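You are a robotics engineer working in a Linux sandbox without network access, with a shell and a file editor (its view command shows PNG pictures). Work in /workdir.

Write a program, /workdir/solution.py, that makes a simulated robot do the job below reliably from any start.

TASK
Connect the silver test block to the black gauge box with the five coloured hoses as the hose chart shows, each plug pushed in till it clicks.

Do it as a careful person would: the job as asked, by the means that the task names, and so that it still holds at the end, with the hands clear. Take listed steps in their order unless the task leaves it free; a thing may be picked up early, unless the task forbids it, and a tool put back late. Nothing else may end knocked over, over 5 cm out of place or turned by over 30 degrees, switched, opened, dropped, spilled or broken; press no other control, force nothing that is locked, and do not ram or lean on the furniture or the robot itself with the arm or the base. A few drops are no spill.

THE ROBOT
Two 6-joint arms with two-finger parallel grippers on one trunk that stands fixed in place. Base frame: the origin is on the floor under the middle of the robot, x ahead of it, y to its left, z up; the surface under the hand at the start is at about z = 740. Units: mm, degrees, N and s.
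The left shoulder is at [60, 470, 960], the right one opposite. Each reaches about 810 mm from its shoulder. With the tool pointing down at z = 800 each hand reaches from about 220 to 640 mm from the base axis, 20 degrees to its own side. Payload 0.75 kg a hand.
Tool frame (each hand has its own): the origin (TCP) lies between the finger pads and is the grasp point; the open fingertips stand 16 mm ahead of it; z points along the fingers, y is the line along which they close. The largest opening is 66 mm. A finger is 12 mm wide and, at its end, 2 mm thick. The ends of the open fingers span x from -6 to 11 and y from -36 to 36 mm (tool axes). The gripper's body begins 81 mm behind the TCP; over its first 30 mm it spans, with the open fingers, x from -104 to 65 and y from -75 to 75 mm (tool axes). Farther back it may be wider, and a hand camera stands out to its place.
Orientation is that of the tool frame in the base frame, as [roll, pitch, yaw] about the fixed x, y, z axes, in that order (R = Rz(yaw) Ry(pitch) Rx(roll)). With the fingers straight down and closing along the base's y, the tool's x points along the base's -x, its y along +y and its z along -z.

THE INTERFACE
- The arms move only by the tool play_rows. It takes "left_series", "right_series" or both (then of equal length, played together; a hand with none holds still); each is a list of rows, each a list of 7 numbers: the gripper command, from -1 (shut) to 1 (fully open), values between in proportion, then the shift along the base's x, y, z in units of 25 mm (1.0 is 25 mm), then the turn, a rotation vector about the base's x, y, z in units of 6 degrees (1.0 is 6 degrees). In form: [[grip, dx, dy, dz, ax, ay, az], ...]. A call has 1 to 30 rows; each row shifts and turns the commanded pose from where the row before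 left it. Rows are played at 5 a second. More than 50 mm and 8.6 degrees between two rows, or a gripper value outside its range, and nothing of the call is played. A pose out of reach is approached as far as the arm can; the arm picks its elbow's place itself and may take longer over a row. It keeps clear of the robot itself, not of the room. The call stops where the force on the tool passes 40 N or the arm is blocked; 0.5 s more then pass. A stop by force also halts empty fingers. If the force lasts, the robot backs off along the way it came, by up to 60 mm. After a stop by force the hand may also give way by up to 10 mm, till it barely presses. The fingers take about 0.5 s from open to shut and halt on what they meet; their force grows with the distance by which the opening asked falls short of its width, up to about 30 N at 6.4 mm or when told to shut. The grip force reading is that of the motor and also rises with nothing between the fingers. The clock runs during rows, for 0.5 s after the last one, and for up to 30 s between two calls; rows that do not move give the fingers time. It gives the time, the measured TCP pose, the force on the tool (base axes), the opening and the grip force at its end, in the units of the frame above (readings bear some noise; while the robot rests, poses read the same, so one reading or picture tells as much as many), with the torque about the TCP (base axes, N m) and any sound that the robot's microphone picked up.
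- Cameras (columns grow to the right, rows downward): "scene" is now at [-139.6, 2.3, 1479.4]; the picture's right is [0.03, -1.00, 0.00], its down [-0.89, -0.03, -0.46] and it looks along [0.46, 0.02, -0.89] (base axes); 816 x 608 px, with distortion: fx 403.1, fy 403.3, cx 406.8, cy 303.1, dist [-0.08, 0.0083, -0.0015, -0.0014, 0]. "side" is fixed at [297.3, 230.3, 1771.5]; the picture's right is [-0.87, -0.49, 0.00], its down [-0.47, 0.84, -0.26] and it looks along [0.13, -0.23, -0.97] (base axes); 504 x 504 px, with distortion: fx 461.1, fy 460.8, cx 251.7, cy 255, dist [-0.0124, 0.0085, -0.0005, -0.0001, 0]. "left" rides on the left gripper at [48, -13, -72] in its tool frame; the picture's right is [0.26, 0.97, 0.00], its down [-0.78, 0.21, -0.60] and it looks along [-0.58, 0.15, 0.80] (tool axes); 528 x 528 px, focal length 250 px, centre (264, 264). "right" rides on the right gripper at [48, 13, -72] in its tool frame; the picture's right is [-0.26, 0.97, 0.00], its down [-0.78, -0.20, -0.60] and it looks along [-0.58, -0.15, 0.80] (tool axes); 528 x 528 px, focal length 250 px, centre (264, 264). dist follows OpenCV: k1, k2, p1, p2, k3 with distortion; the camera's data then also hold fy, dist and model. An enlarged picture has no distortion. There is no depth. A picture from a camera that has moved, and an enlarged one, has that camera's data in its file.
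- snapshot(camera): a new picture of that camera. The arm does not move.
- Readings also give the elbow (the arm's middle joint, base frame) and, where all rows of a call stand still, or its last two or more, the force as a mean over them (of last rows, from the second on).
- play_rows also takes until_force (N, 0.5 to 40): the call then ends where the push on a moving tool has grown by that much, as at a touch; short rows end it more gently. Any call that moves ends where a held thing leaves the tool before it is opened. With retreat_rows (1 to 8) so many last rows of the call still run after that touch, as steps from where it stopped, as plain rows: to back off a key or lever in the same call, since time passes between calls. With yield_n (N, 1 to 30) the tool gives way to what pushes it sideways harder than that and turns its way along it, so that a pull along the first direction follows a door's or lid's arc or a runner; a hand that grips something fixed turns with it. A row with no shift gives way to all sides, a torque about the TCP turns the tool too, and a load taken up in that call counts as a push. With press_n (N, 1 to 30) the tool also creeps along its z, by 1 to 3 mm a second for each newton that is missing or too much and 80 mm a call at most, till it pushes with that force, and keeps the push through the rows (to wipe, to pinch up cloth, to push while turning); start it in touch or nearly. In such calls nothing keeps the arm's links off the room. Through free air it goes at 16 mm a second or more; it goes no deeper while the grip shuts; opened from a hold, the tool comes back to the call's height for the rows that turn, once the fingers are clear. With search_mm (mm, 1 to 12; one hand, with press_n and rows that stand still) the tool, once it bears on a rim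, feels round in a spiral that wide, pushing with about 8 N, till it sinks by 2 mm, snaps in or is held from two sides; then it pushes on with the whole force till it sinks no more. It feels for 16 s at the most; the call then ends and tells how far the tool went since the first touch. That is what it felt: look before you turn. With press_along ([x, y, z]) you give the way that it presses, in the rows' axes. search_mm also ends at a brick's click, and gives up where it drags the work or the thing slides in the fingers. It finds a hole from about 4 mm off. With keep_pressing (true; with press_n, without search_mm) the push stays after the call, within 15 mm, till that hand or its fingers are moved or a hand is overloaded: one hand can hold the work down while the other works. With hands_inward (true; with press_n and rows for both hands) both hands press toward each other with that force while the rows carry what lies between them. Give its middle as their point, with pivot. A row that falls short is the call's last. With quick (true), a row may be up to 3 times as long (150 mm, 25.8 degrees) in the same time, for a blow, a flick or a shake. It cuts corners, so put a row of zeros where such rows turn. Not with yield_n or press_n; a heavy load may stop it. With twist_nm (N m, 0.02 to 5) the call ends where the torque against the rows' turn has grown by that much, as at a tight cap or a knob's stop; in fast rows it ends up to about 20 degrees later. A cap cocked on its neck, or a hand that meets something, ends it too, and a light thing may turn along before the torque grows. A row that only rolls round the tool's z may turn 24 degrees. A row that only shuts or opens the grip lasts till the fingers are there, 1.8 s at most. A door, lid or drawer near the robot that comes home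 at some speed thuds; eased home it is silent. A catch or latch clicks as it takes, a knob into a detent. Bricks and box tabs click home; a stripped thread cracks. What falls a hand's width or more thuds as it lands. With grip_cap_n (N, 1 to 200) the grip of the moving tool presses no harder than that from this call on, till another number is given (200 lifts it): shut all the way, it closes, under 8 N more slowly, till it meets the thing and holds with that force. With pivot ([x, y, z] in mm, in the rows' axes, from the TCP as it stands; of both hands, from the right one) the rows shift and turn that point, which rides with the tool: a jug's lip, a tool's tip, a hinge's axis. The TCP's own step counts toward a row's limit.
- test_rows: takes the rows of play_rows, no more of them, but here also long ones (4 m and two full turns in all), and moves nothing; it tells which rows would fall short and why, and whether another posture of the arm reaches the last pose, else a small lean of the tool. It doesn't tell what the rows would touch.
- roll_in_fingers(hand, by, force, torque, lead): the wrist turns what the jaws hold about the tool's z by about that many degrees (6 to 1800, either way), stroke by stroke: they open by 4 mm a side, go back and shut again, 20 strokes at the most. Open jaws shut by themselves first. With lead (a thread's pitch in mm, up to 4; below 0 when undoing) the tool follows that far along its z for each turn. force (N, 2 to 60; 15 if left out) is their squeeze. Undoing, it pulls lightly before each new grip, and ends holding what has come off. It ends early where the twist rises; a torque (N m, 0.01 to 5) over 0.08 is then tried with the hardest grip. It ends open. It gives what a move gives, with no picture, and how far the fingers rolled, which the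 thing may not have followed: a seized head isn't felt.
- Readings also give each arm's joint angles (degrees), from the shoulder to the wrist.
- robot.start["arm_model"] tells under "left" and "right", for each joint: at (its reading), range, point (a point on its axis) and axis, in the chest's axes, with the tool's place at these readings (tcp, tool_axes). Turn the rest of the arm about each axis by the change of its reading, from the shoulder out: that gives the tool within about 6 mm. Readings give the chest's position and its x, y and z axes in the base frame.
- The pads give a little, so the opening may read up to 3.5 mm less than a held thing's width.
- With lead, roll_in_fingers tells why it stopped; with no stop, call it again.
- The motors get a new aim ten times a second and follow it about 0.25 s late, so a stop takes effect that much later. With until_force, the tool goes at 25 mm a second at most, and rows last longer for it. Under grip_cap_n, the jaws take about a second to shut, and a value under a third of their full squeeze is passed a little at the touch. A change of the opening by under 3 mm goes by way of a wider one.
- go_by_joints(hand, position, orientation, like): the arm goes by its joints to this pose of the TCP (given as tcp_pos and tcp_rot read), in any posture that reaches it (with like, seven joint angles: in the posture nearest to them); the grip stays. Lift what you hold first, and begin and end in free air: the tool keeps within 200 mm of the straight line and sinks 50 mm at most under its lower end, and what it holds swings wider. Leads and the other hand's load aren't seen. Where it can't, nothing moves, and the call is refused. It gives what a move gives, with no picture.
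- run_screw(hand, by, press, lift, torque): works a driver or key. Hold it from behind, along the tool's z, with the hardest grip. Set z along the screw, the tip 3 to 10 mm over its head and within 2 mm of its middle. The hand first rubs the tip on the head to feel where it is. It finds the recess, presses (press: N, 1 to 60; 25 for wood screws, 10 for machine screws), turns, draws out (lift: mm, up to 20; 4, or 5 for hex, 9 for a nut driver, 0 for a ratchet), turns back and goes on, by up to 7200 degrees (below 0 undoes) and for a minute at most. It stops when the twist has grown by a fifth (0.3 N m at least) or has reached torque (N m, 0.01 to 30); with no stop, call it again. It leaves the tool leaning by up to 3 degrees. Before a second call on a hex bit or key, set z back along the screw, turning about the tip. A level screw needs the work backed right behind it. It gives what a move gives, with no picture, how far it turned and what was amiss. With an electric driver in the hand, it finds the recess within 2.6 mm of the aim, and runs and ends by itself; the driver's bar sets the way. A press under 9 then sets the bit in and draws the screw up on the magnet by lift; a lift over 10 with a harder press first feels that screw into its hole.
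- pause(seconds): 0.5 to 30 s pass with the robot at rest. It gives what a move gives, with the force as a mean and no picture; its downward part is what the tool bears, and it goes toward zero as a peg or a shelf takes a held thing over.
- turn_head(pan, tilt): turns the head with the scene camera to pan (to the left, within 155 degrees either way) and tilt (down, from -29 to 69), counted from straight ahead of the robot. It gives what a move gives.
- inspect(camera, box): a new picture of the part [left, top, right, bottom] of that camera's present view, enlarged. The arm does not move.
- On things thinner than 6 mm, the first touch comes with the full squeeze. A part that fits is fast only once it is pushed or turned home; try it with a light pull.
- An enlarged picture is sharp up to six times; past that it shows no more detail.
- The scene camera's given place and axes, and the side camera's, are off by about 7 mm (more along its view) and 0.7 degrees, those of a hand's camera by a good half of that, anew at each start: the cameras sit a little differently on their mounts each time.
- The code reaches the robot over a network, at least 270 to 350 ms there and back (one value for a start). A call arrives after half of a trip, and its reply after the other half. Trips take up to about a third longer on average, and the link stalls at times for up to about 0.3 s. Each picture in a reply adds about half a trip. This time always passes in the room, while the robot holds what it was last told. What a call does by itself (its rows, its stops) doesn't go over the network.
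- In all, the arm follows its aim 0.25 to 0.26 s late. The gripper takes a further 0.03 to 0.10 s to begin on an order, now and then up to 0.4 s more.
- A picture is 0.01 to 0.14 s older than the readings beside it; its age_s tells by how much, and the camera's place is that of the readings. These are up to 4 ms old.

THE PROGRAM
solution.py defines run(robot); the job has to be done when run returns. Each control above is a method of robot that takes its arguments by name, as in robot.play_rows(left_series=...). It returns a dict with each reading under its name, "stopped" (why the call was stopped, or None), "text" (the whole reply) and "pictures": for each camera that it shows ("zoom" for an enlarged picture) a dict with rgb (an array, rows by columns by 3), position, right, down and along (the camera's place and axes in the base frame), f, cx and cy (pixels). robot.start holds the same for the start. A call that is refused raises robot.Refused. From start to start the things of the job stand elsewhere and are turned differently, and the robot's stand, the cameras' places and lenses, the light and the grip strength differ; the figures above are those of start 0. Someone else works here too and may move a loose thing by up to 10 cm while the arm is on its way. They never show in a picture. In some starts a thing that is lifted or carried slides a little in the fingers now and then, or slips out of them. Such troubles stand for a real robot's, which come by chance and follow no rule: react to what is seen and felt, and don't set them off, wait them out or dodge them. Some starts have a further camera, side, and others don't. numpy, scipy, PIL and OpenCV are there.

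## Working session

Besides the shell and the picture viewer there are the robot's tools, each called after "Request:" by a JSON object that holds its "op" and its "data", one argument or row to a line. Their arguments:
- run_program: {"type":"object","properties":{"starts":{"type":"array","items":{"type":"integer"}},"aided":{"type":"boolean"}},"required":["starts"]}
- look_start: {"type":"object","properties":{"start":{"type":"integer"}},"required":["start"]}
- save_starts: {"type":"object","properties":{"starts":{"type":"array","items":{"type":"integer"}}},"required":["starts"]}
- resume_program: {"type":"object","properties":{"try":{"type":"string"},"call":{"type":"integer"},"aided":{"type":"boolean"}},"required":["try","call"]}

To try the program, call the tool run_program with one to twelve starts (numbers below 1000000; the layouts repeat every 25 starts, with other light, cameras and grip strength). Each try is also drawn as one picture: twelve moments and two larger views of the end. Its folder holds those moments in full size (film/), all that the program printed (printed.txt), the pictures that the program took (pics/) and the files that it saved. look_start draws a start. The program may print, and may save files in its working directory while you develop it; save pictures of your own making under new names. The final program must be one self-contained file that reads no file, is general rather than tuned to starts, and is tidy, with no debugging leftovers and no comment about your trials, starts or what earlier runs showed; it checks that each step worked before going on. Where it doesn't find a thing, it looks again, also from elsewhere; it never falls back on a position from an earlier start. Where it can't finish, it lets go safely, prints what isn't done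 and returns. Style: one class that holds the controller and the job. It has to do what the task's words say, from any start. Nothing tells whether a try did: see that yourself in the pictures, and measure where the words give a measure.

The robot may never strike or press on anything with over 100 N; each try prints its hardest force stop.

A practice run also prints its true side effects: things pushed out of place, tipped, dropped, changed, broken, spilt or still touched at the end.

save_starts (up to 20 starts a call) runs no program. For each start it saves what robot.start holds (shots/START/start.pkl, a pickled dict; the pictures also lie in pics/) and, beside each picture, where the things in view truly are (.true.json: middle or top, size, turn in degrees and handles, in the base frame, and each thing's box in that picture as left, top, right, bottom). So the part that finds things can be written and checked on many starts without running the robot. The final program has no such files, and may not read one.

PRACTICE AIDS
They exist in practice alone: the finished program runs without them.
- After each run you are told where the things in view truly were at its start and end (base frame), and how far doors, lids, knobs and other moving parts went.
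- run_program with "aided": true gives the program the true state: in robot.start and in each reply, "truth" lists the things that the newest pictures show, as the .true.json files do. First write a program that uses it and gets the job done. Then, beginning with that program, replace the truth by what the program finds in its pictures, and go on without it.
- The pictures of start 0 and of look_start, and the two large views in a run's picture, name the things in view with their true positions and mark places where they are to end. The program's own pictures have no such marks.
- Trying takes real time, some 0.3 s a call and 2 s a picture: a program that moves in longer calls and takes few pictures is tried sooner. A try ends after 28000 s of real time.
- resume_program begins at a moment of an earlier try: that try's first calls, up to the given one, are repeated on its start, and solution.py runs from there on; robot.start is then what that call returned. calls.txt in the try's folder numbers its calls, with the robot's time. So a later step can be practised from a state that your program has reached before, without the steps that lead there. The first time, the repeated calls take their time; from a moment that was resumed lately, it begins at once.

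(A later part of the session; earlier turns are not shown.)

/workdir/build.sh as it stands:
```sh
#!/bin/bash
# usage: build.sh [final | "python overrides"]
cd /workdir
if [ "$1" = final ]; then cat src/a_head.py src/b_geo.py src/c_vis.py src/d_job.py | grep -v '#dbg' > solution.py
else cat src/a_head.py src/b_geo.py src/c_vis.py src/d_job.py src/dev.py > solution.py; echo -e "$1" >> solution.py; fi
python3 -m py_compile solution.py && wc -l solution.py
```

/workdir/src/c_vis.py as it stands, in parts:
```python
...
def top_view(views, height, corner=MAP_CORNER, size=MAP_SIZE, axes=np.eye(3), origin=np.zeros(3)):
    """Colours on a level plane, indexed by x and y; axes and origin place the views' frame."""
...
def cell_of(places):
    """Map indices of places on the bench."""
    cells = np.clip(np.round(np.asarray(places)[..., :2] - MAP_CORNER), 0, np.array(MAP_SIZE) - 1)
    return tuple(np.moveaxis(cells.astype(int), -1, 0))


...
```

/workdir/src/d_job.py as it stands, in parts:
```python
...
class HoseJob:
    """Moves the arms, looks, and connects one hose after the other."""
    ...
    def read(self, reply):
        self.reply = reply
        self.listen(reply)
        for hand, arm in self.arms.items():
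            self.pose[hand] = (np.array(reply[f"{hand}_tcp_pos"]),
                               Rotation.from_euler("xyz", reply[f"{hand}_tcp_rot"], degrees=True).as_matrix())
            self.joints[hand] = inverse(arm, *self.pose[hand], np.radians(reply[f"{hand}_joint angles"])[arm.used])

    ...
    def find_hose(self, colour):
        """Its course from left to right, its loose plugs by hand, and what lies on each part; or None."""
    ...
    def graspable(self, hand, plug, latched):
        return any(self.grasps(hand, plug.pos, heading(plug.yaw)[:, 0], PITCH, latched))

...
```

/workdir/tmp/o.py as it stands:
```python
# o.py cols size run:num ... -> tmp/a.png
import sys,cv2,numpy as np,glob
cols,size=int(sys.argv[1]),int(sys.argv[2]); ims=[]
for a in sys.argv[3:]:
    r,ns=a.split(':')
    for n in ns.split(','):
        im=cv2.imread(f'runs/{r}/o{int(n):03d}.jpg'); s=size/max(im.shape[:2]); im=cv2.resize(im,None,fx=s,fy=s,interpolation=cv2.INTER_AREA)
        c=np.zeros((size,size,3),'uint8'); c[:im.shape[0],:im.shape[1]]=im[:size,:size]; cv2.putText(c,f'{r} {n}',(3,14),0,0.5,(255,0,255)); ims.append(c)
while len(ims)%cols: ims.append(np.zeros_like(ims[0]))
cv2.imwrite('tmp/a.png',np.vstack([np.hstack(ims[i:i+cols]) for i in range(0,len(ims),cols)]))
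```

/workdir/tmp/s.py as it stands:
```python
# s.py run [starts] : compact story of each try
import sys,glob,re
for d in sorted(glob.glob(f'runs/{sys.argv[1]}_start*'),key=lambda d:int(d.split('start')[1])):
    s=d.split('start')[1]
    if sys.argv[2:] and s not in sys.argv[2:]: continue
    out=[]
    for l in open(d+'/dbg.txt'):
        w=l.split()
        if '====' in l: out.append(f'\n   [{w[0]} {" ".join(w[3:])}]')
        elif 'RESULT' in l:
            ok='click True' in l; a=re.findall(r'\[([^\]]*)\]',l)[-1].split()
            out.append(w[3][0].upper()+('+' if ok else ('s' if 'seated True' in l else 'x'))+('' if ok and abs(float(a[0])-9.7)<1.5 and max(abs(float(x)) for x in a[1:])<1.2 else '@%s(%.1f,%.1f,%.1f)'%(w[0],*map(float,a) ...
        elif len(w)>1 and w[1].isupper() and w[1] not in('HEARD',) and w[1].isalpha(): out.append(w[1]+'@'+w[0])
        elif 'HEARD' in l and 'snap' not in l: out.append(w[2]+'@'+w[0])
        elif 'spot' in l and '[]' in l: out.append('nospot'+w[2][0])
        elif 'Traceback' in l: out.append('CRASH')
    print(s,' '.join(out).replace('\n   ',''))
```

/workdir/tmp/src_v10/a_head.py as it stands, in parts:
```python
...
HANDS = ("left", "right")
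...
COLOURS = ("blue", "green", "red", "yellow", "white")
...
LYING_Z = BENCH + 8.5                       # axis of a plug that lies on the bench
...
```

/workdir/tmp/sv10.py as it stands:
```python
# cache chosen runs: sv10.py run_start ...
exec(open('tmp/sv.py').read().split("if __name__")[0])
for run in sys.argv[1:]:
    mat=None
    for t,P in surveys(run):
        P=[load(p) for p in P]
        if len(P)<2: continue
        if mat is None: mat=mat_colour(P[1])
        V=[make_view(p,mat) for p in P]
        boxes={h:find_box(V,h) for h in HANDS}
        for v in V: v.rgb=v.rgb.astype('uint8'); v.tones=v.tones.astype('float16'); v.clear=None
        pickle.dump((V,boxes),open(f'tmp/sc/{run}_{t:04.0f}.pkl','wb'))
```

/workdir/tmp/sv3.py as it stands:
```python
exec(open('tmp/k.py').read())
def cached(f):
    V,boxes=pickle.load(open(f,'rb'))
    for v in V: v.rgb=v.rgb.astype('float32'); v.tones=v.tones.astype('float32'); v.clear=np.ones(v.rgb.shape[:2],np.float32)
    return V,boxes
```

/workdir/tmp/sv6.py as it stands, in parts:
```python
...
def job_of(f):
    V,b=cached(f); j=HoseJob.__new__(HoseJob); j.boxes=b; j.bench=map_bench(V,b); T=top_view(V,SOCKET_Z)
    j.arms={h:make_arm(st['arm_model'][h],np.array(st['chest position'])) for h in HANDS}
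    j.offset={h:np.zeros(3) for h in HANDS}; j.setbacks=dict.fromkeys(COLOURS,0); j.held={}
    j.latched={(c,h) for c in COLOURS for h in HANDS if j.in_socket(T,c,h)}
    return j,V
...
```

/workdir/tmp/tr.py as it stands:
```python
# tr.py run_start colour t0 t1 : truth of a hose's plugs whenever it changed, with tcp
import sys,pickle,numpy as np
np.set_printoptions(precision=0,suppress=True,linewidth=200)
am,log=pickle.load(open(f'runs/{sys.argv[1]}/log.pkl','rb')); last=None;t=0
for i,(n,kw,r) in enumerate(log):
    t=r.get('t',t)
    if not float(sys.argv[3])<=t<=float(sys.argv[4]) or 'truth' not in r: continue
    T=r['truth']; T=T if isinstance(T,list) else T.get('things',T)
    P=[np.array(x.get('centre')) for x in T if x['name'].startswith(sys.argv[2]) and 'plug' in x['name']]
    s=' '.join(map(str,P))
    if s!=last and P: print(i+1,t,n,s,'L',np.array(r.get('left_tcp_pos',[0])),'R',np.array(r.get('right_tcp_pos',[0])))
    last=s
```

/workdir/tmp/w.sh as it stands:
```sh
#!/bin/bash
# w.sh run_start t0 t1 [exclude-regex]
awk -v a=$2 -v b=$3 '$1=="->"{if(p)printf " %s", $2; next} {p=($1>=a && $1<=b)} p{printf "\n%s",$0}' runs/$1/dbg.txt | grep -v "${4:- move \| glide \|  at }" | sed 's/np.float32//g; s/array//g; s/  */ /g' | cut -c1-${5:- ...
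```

View /workdir/tmp/a.png

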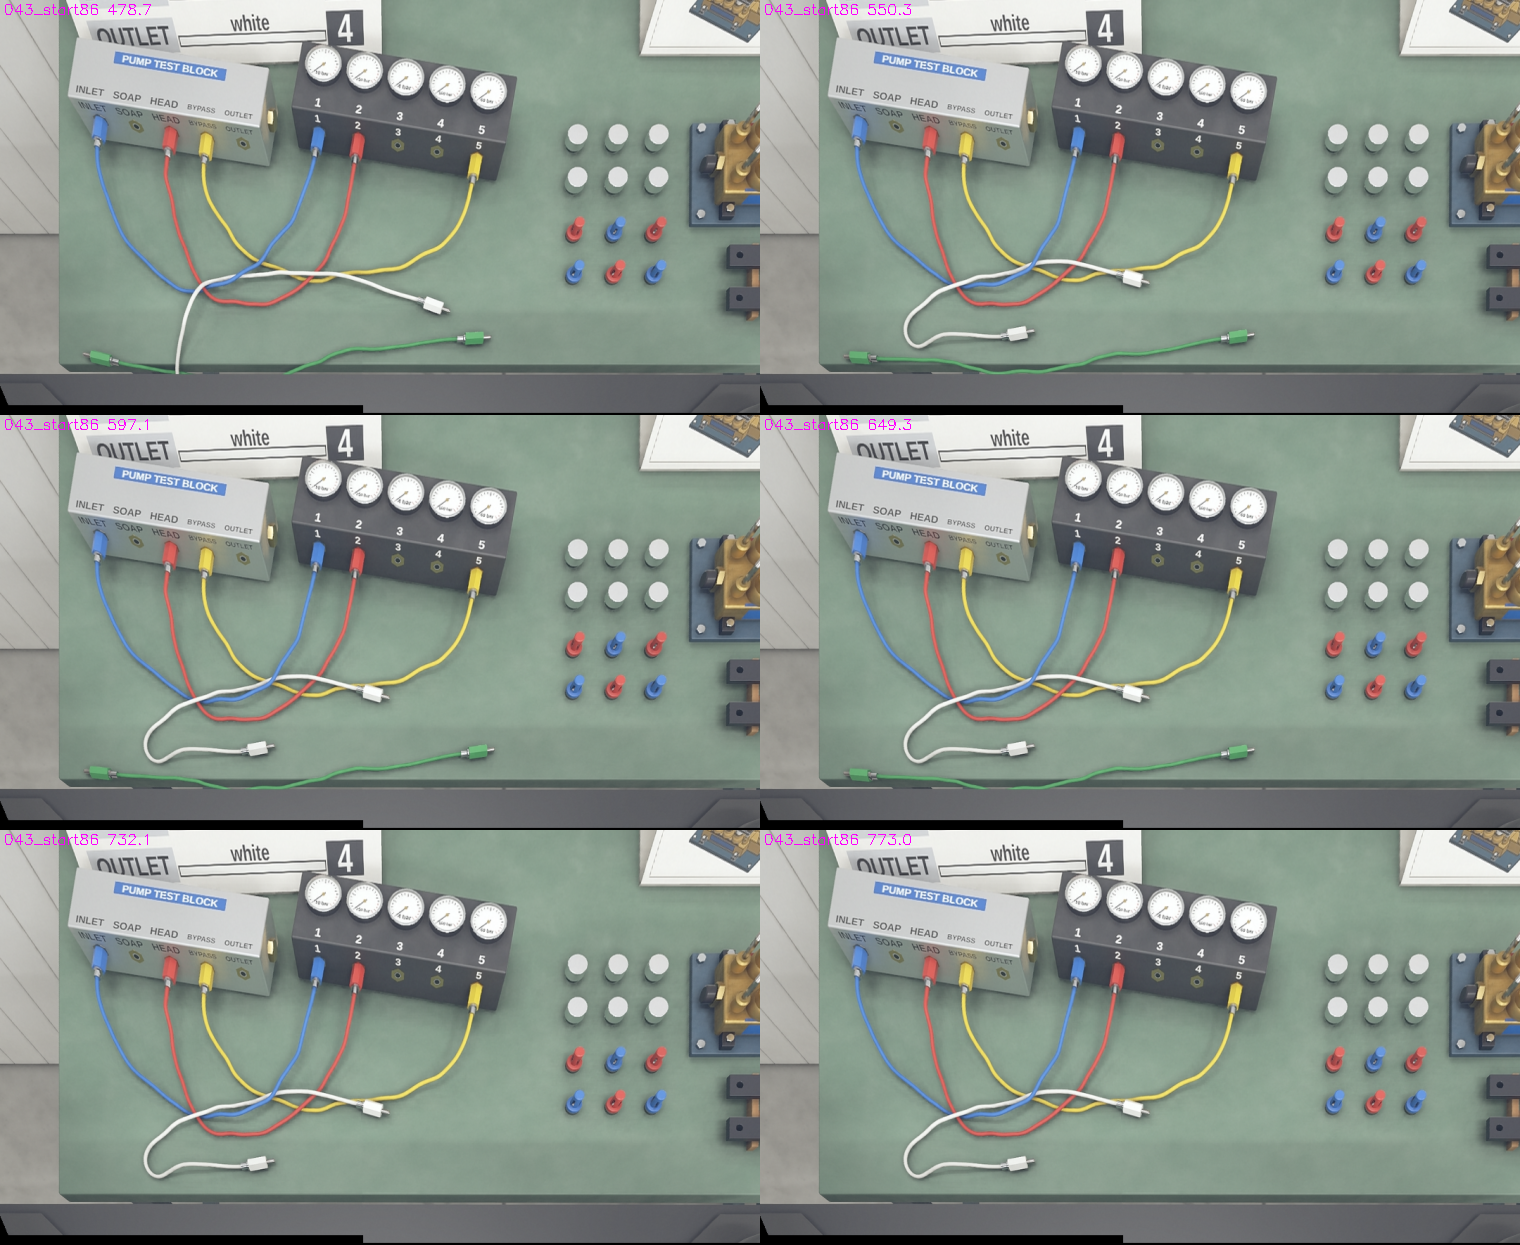

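```bash
cd /workdir && cat > tmp/resume.py <<'E'
ROUNDS=7
_init = HoseJob.__init__
def _resumed(self, robot):
    st = dict(robot.start)
    st.update({k: v for k, v in robot.play_rows(left_series=[[1, 0, 0, 0, 0, 0, 0]] * 5, right_series=[[1, 0, 0, 0, 0, 0, 0]] * 5).items() if k != 'pictures'})
    st['pictures'] = {h: robot.snapshot(camera=h)['pictures'][h] for h in HANDS}; robot.start = st
    _init(self, robot)
    self.latched = {(c, h) for c in COLOURS for h in HANDS}
HoseJob.__init__ = _resumed
E
./build.sh "$(cat tmp/resume.py)"
```

```text
1743 solution.py
```

Request:
{"op": "resume_program", "data": {
  "try": "runs/042_start86",
  "call": 293,
  "aided": true
}}

```text
start 86: the program ran to its end; ended at 804 s after 212 calls; force stops 0; side effects: th green hose b on the floor; picture: runs/044_start86/film.png
truly, at the start (base frame, mm): blue test hose middle [351.0, 34.0, 745.0]; blue test plug middle [401.0, 302.0, 747.0], turned -2.0 degrees; blue test plug middle [283.0, -232.0, 748.0], turned 167.0 degrees; green test hose middle [268.0, 135.0, 743.0]; green test plug middle [263.0, 409.0, 749.0], turned 155.0 degrees; green test plug middle [273.0, -139.0, 749.0], turned 2.0 degrees; red test hose middle [399.0, 142.0, 745.0]; red test plug middle [416.0, 415.0, 747.0], turned -3.0 degrees; red test plug middle [382.0, -131.0, 748.0], turned -180.0 degrees; yellow test hose middle [449.0, 49.0, 743.0]; yellow test plug middle [485.0, 321.0, 749.0], turned -7.0 degrees; yellow test plug middle [413.0, -223.0, 749.0], turned -2.0 degrees; white test hose middle [329.0, 116.0, 744.0]; white test plug middle [346.0, 390.0, 749.0], turned -1.0 degrees; white test plug middle [311.0, -157.0, 749.0], turned -74.0 degrees; black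 gauge box middle [564.0, -31.0, 776.0], turned -100.0 degrees
truly, at the end (base frame, mm): blue test hose middle [407.0, 245.0, 760.0]; blue test plug middle [541.0, 390.0, 776.0], turned -96.0 degrees; blue test plug middle [526.0, 87.0, 776.0], turned -100.0 degrees; green test hose middle [302.0, 97.0, 10.0]; green test plug middle [209.0, -17.0, 57.0], turned -121.0 degrees; green test plug middle [192.0, 312.0, 7.0], turned -144.0 degrees; red test hose middle [392.0, 182.0, 754.0]; red test plug middle [526.0, 291.0, 776.0], turned 88.0 degrees; red test plug middle [517.0, 33.0, 776.0], turned -100.0 degrees; yellow test hose middle [399.0, 70.0, 754.0]; yellow test plug middle [518.0, 242.0, 776.0], turned 39.0 degrees; yellow test plug middle [490.0, -130.0, 776.0], turned 110.0 degrees; white test hose middle [332.0, 244.0, 756.0]; white test plug middle [329.0, 223.0, 750.0], turned 29.0 degrees; white test plug middle [360.0, 24.0, 748.0], turned 174.0 degrees; blue check valve middle [360.0, -391.0, 755.0], turned 130.0 degrees
Not connected: green hose at the test block, green hose at the gauge box, white hose at the test block, white hose at the gauge box
```

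```bash
cd /workdir; python3 tmp/s.py 044 | sed 's/([^)]*)//g' | cut -c1-700; tmp/w.sh 044_start86 457 810 ' glide \|  at \|slide\|press\|socket\|lined\|box\|row\|grasp\| move ' 170 | head -90; python3 tmp/sv.py 2 760 044_start86:545,600,650,700,750,804
```

```text
86 GONE@473.4 GONE@473.4 GONE@473.4 GONE@473.4 PEEK@488.9 [488.9 white] FETCH@488.9 HAUL@526.8 LAY@530.0 PEEK@558.8 [558.8 green] CROWDED@567.2 SHORT@598.7 SHORT@601.6 EMPTY@603.8 STOPPED@605.8 MISSED@605.8 thud,@605.8 PEEK@621.5 [621.5 white] FETCH@621.5 FUMBLED@642.8 PEEK@658.4 [658.4 white] FETCH@658.4 FUMBLED@680.4 PEEK@696.9 [696.9 white] FETCH@696.9 FUMBLED@718.8 PEEK@735.0 [735.0 white] FETCH@735.0 FUMBLED@756.5 PEEK@773.0 [773.0 white] FETCH@773.0 FUMBLED@794.2

465.9 mount left [-0.39 -3.37 -2.45] 0.90 [-0.12 -0.23 4.89] o001
465.9 mount right [-0.2 -1.49 0.66] 0.91 [-0.17 -0.19 4.9 ] o002
473.4 GONE green left 0.00
473.4 GONE white right 0.00
473.4 GONE white left 0.21
473.4 GONE green right 0.00
483.3 offset left [5.07 0.25 2.43]
483.3 offset right [ 0.48 2.23 -0.44]
483.3 hose green 548 [] BRINK[] [('right', ([ 269., -134.]), -90.0, (1.39), []), ('left', ([241., 397.]), 80.0, (1.38), [])]
483.3 hose white 494 ['blue'] BRINK['left'] [('right', ([316., -78.]), -110.0, (1.4), [])]
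488.9 PEEK o003
488.9 hose green 284 [] BRINK['left'] [('right', ([ 268., -134.]), -85.0, (1.4), [])]
488.9 hose white 481 ['blue'] BRINK['left'] [('right', ([315., -78.]), -110.0, (1.38), [])]
488.9 order ('white', 'green') [np.float64(11.8)]
488.9 ==== connect white
488.9 FETCH left white [246. 286.] 78.07 22.00
508.2 take left [12.18 -6.76] -25.73 22.00
511.0 take left [0.42 0.75] -23.12 22.00
526.8 took 2.70 [-1.2, 4.0, 14.5] [-2.52 1.72 -3.16]
526.8 HAUL left 78.07
530.0 LAY left [276.44 203.12 748.5 ] 80.00
550.6 hose green 575 [] BRINK[] [('right', ([ 271., -139.]), -80.0, (1.39), []), ('left', ([242., 398.]), 90.0, (1.32), [])]
550.6 hose white 402 ['blue'] [('right', ([358., 21.]), -100.0, (1.38), []), ('left', ([328., 214.]), -90.0, (1.17), ['blue', 'red'])]
558.8 PEEK o004
558.8 hose green 580 [] BRINK[] [('right', ([ 270., -139.]), -80.0, (1.4), []), ('left', ([244., 398.]), 90.0, (1.32), [])]
558.8 order ('green', 'white') [np.float64(12.9)]
558.8 ==== connect green
567.2 spot right [(([-1.48, -2.23]), -75.0, (1.31), (1.0))]
567.2 lying right [ 268.71 -137.92 745.4 ] [-0.29 1.08 -2.66] yaw -83.56 rel [18.45 0.9 74.04] 24.61 q 0.78 o005
567.2 lying right [ 268.72 -137.93 745.35] [-0.28 1.07 -2.72] yaw 96.42 rel [18.45 0.9 74.09] -24.78 q 0.58 o006
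567.2 spot left [(([-4.07, 0.75]), 75.0, (1.33), (1.0))]
567.2 lying left [243.52 399.15 746.99] [-1.48 0.15 -3.94] yaw 82.84 rel [20.69 16.32 80.91] 23.12 q 0.72 o007
567.2 lying left [243.5 399.2 746.87] [-1.5 0.2 -4.06] yaw -97.19 rel [20.69 16.34 81.04] -23.05 q 0.52 o008
567.2 lying left [243.52 399.15 746.99] [-1.48 0.15 -3.94] yaw 82.84 rel [20.69 16.32 80.91] 23.12 q 0.72 o009
567.2 CROWDED left 0 {0: np.float64(627.0), 12: np.float64(730.0), 24: np.float64(846.0)}
577.8 lying right [ 268.61 -138.57 745.36] [-0.1 -0.65 -0.04] yaw -83.65 rel [ 0.32 -0.54 32.64] 22.20 q 0.78 o010
577.8 lying left [242.61 399.78 746.23] [-0.91 0.63 -0.76] yaw 82.97 rel [ 0.73 -0.05 36.76] 21.98 q 0.73 o011
592.3 lying right [ 268.92 -138.68 745.3 ] [ 0.31 -0.11 -0.06] yaw -83.65 rel [ 2. -0. 11.08] 22.16 q 0.76 o012
592.3 lying left [240.81 399.87 745.86] [-1.8 0.09 -0.37] yaw 83.38 rel [ 2.69 2.95 18.58] 21.52 q 0.76 o013
596.7 lying left [240.31 399.13 746.2 ] [-0.5 -0.74 0.35] yaw 83.43 rel [ 2.98 -0.57 14.18] 22.06 q 0.79 o014
603.8 held right [ 1.93 -0.59 11.07] pitch 21.49 yaw 0.00 q 0.74 gap 15.90 o015
603.8 EMPTY left 0.00
605.8 MISSED ['left']
605.8 HEARD thud, thud call 93
613.7 hose white 403 ['blue'] [('right', ([358., 21.]), -100.0, (1.38), []), ('left', ([328., 216.]), -90.0, (1.18), ['blue', 'red'])]
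621.5 PEEK o016
621.5 order ('white',) []
621.5 ==== connect white
621.5 FETCH right white [350.4 12. ] 157.17 14.32
628.8 take right [ 0.56 -6.34] -49.34 18.00
631.6 take right [ 2.25 -0.5 ] -50.42 18.00
642.8 took 0.00 [5.3, 10.6, 3.8] [ 3.68 0.08 11.47]
642.8 FUMBLED
651.3 hose white 403 ['blue'] [('right', ([357., 23.]), -100.0, (1.37), []), ('left', ([329., 217.]), -90.0, (1.19), ['blue', 'red'])]
658.4 PEEK o017
658.4 order ('white',) []
658.4 ==== connect white
658.4 FETCH right white [350.4 12. ] 157.05 13.60
665.6 take right [ 0.25 -6. ] -44.04 18.00
669.2 take right [ 1.11 -1.38] -52.39 18.03
680.4 took 0.00 [-2.0, -2.9, -0.2] [-1.27 0.55 12.17]
680.4 FUMBLED
689.0 hose white 403 ['blue'] [('right', ([357., 20.]), -95.0, (1.37), []), ('left', ([329., 218.]), -90.0, (1.17), ['blue', 'red'])]
696.9 PEEK o018
696.9 order ('white',) []
696.9 ==== connect white
696.9 FETCH right white [350.4 10. ] 156.78 13.60
704.6 take right [-0.11 -6.07] -49.65 18.00
707.7 take right [ 2.48 -0. ] -51.63 17.12
718.8 took 0.00 [0.3, -0.8, 0.5] [ 2.53 2.08 11.47]
718.8 FUMBLED
726.9 hose white 405 ['blue'] [('right', ([360., 21.]), -95.0, (1.37), []), ('left', ([329., 218.]), -95.0, (1.19), ['blue', 'red'])]
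735.0 PEEK o019
735.0 order ('white',) []
735.0 ==== connect white
735.0 FETCH right white [354.4 10. ] 155.00 11.70
742.4 take right [-1.3 -4.81] -46.68 17.46
745.5 take right [2.24 0.58] -44.23 20.25
756.5 took 0.00 [-1.6, -1.5, 2.9] [ 2.24 5.35 14.2 ]
756.5 FUMBLED
765.0 hose white 403 ['blue'] [('right', ([360., 23.]), -95.0, (1.37), []), ('left', ([329., 218.]), -90.0, (1.19), ['blue', 'red'])]
773.0 PEEK o020
773.0 order ('white',) []
773.0 ==== connect white
773.0 FETCH right white [354.4 12. ] 156.44 12.65
780.2 take right [-0.6 -5.3] -44.81 18.00
783.4 take right [2.41 0.07] -46.36 17.72
794.2 took 0.00 [4.7, 11.9, 4.8] [-1.35 2.39 10.67]
794.2 FUMBLED
```

View /workdir/tmp/a.png

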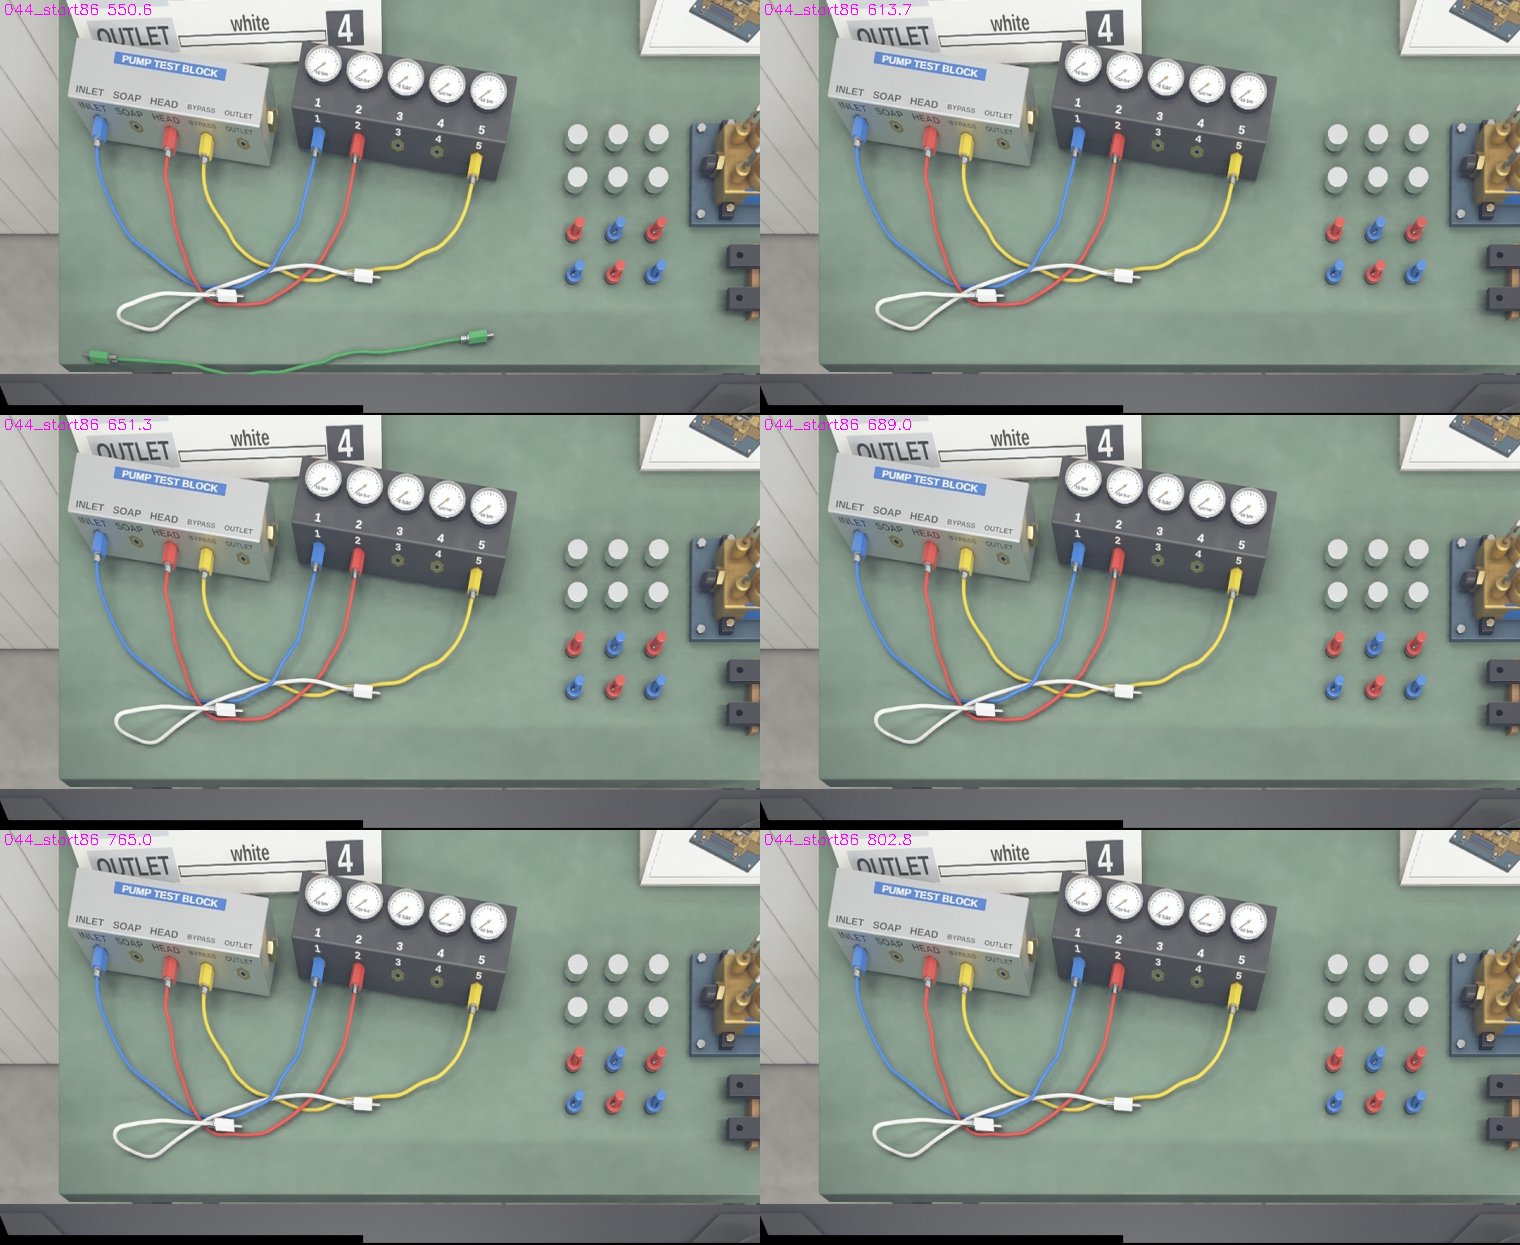

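```bash
cd /workdir && tmp/w.sh 044_start86 577 650 '  at \|box' 230 | grep -v "lying\|hose " | head -60; python3 tmp/tr.py 044_start86 green 577 610 | cut -c1-150; python3 tmp/o.py 4 400 044_start86:11,13,14,15
```

```text
577.8 move right [ 267.45 -126.77 776.45] err [1.25 1.27 0.25] [-0.12 0.17 -0.01]
577.8 move left [249.47 386.6 779.7 ] err [-0.67 -0.6 -0.2 ] [-0.2 0.04 -0.02]
581.5 glide left [-2.5 4.09 -6.87] err [-0.57 0.73 0.64] [-1 1 1 -1 -1 1]
583.1 glide left [-1.34 2.26 -7.81] err [ 0.36 -0.6 0.91] [-1 1 1 -1 -1 1]
584.7 glide left [-2.03 3.21 -7.18] err [-0.91 -0.15 0.18] [-1 1 1 -1 -1 1]
589.0 grasp right [ 0.04 -0.36 -0.93] 28.00
589.0 test_rows: left hand would fall short: row 1 (row 1: the arm would meet the robot's body; short by 11.0 mm and 12.0 degrees; no clear posture reaches the last pose from here; it does with the tool turned by [-9.
589.0 test_rows: left hand would fall short: row 1 (row 1: the arm would meet the robot's body; short by 5.0 mm and 3.0 degrees; no clear posture reaches the last pose from here; it does with the tool turned by [-15.0
589.0 grasp left [-0.18 0.4 -0.9 ] 28.00
592.3 move right [ 268.27 -135.48 755.96] err [ 0.83 -0.22 0.74] [-0.16 -0.02 0.05]
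592.3 move left [244.74 396.25 761.21] err [ 1.76 -0.95 1.79] [-0.57 -0.42 0.08]
592.3 test_rows: left hand would fall short: row 1 (row 1: the arm would meet the robot's body; short by 9.0 mm and 7.0 degrees; no clear posture reaches the last pose from here; it does with the tool turned by [-10.0
592.3 grasp left [-0.08 0.39 -0.92] 28.00
596.7 move left [239.34 398.06 759.5 ] err [ 2.26 -1.46 0.9 ] [ 0.08 1.46 -0.05]
598.7 SHORT ["left hand out of reach, approached as far as the arm canrow 1 (row 1: the arm would meet the robot's body; short by 3.0 mm and 1.0 degrees)"]
601.6 SHORT ["left hand out of reach, approached as far as the arm canrow 1 (row 1: the arm would meet the robot's body; short by 8.0 mm and 2.0 degrees)"]
601.6 move right [ 267.38 -120.61 801.83] err [ 3.62 -8.99 -38.03] [ 1.05 -0.45 -0.08]
601.6 move left [256.52 380.02 805.2 ] err [-15.42 16.78 -44.8 ] [0. 0. 0.]
603.8 move right [ 267.38 -120.61 801.83] err [ 0.02 0.01 -0.83] [ 0.41 -0.05 -0.06]
603.8 move left [256.52 380.02 805.2 ] err [-4.42 2.38 -2.5 ] [0.2 0.53 0.22]
603.8 held right [ 1.93 -0.59 11.07] pitch 21.49 yaw 0.00 q 0.74 gap 15.90 o015
603.8 EMPTY left 0.00
605.8 STOPPED stopped in row 1 (left hand): the held thing left the tool; the commanded pose is now the measured one
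605.8 MISSED ['left']
605.8 HEARD thud, thud call 93
609.8 move right [ 265. -100.45 853.28] err [ 1.7 0.35 -4.08] [-0.43 0.23 -0.01]
609.8 move left [258.89 360.32 853.1 ] err [-4.89 4.78 -4.1 ] [0.68 0.91 0.31]
613.7 move left [300 470 980] err [ 0.6 -3.4 -4.2] [-0.57 1.13 0.1 ]
613.7 move right [ 300 -470 980] err [-3.2 3.2 8. ] [ 1.77 1.91 -0.1 ]
621.5 move left [295. 200. 930.] err [ 0.4 4.6 -3.9] [0.1 0.1 0.19]
621.5 move right [ 295. -200. 930.] err [-0.3 -2.8 -4.3] [-0.4 -0.1 -0.27]
621.5 PEEK o016
621.5 order ('white',) []
621.5 ==== connect white
621.5 grasp left [ 0. -0.37 -0.93] 28.00
621.5 grasp right [ 0.19 -0.12 -0.98] 28.00
621.5 FETCH right white [350.4 12. ] 157.17 14.32
628.8 move right [345.78 28.33 823.5 ] err [ 1.82 0.77 -7.2 ] [ 3.82 -3.76 1.07]
628.8 take right [ 0.56 -6.34] -49.34 18.00
628.8 grasp right [ 0.22 -0.04 -0.98] 28.00
631.6 move right [349.68 7.59 788.93] err [-0.88 -3.09 -3.13] [-0.81 0.51 0.08]
631.6 take right [ 2.25 -0.5 ] -50.42 18.00
631.6 grasp right [ 0.22 -0.05 -0.98] 28.00
634.1 move right [351.92 7.12 765.93] err [ 0.78 -0.52 3.77] [ 0.47 -0.11 -0.11]
635.3 glide right [ 0. 0. -2.5] err [0.71 0.63 2. ] [ 0 1 0 -1 -1 1]
639.8 glide right [ 0. 0. -2.5] err [0.33 0.46 1.9 ] [ 0 1 0 -1 -1 1]
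642.8 took 0.00 [5.3, 10.6, 3.8] [ 3.68 0.08 11.47]
642.8 FUMBLED
647.0 move right [343.29 8.56 825.08] err [-1.89 -0.26 -7.68] [-1.04 0.69 -0.1 ]
69 577.8 play_rows [241. 404. 747.] [ 271. -140.  748.] L [249. 386. 780.] R [ 269. -126.  777.]
80 592.3 play_rows [240. 404. 747.] [ 271. -140.  748.] L [246. 395. 763.] R [ 269. -136.  757.]
88 600.5 play_rows [239. 404. 748.] [ 271. -140.  748.] L [241. 397. 760.] R [ 269. -136.  757.]
89 601.6 play_rows [238. 404. 748.] [ 273. -134.  755.] L [241. 397. 760.] R [ 271. -130.  764.]
90 603.8 play_rows [236. 392. 752.] [ 269. -125.  792.] L [252. 382. 803.] R [ 267. -121.  801.]
91 603.8 inspect [237. 392. 752.] [ 269. -125.  792.] L [0] R [0]
92 605.8 play_rows [237. 392. 752.] [ 269. -125.  793.] L [253. 382. 803.] R [ 267. -120.  802.]
93 607.6 play_rows [215.  -5.  58.] [186. 308.   8.] L [253. 382. 803.] R [ 267. -120.  802.]
94 609.8 play_rows [209. -17.  58.] [192. 312.   7.] L [254. 365. 849.] R [ 267. -100.  849.]
```

View /workdir/tmp/a.png

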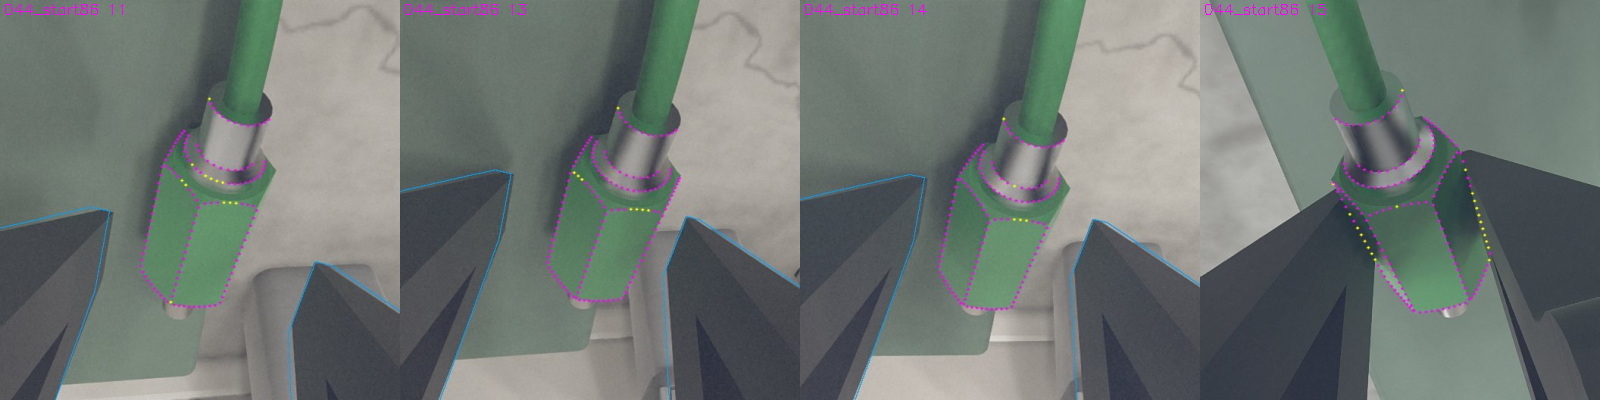

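```bash
cd /workdir && python3 tmp/sv10.py 044_start86 && cat > tmp/x.py <<'E'
exec(open('tmp/sv6.py').read().split("if __name__")[0])
f=glob.glob('tmp/sc/044_start86_061*')[0]
j,V=job_of(f); h=j.find_hose('white')
for e,p in h.plugs.items(): print(e,p.pos,p.yaw,p.score,p.hose,j.graspable(e,p,j.latched))
for v in V: v.tones=v.rgb.astype('float32')
im=top_view(V,LYING_Z); im=np.clip(255*(im/255)**0.8,0,255).astype('uint8'); im[j.bench.things]=im[j.bench.things]//2+[120,0,120]
im[cell_of(h.course)]=[0,0,0]
cv2.imwrite('tmp/a.png',cv2.resize(im[60:290,380:960][::-1,::-1,::-1],None,fx=2.4,fy=2.4,interpolation=cv2.INTER_CUBIC))
E
python3 tmp/x.py
```

```text
right [358.   21.  748.5] -100.0 1.3770623 1.0 False
left [328.  216.  748.5] -90.0 1.1774772 1.0 True
```

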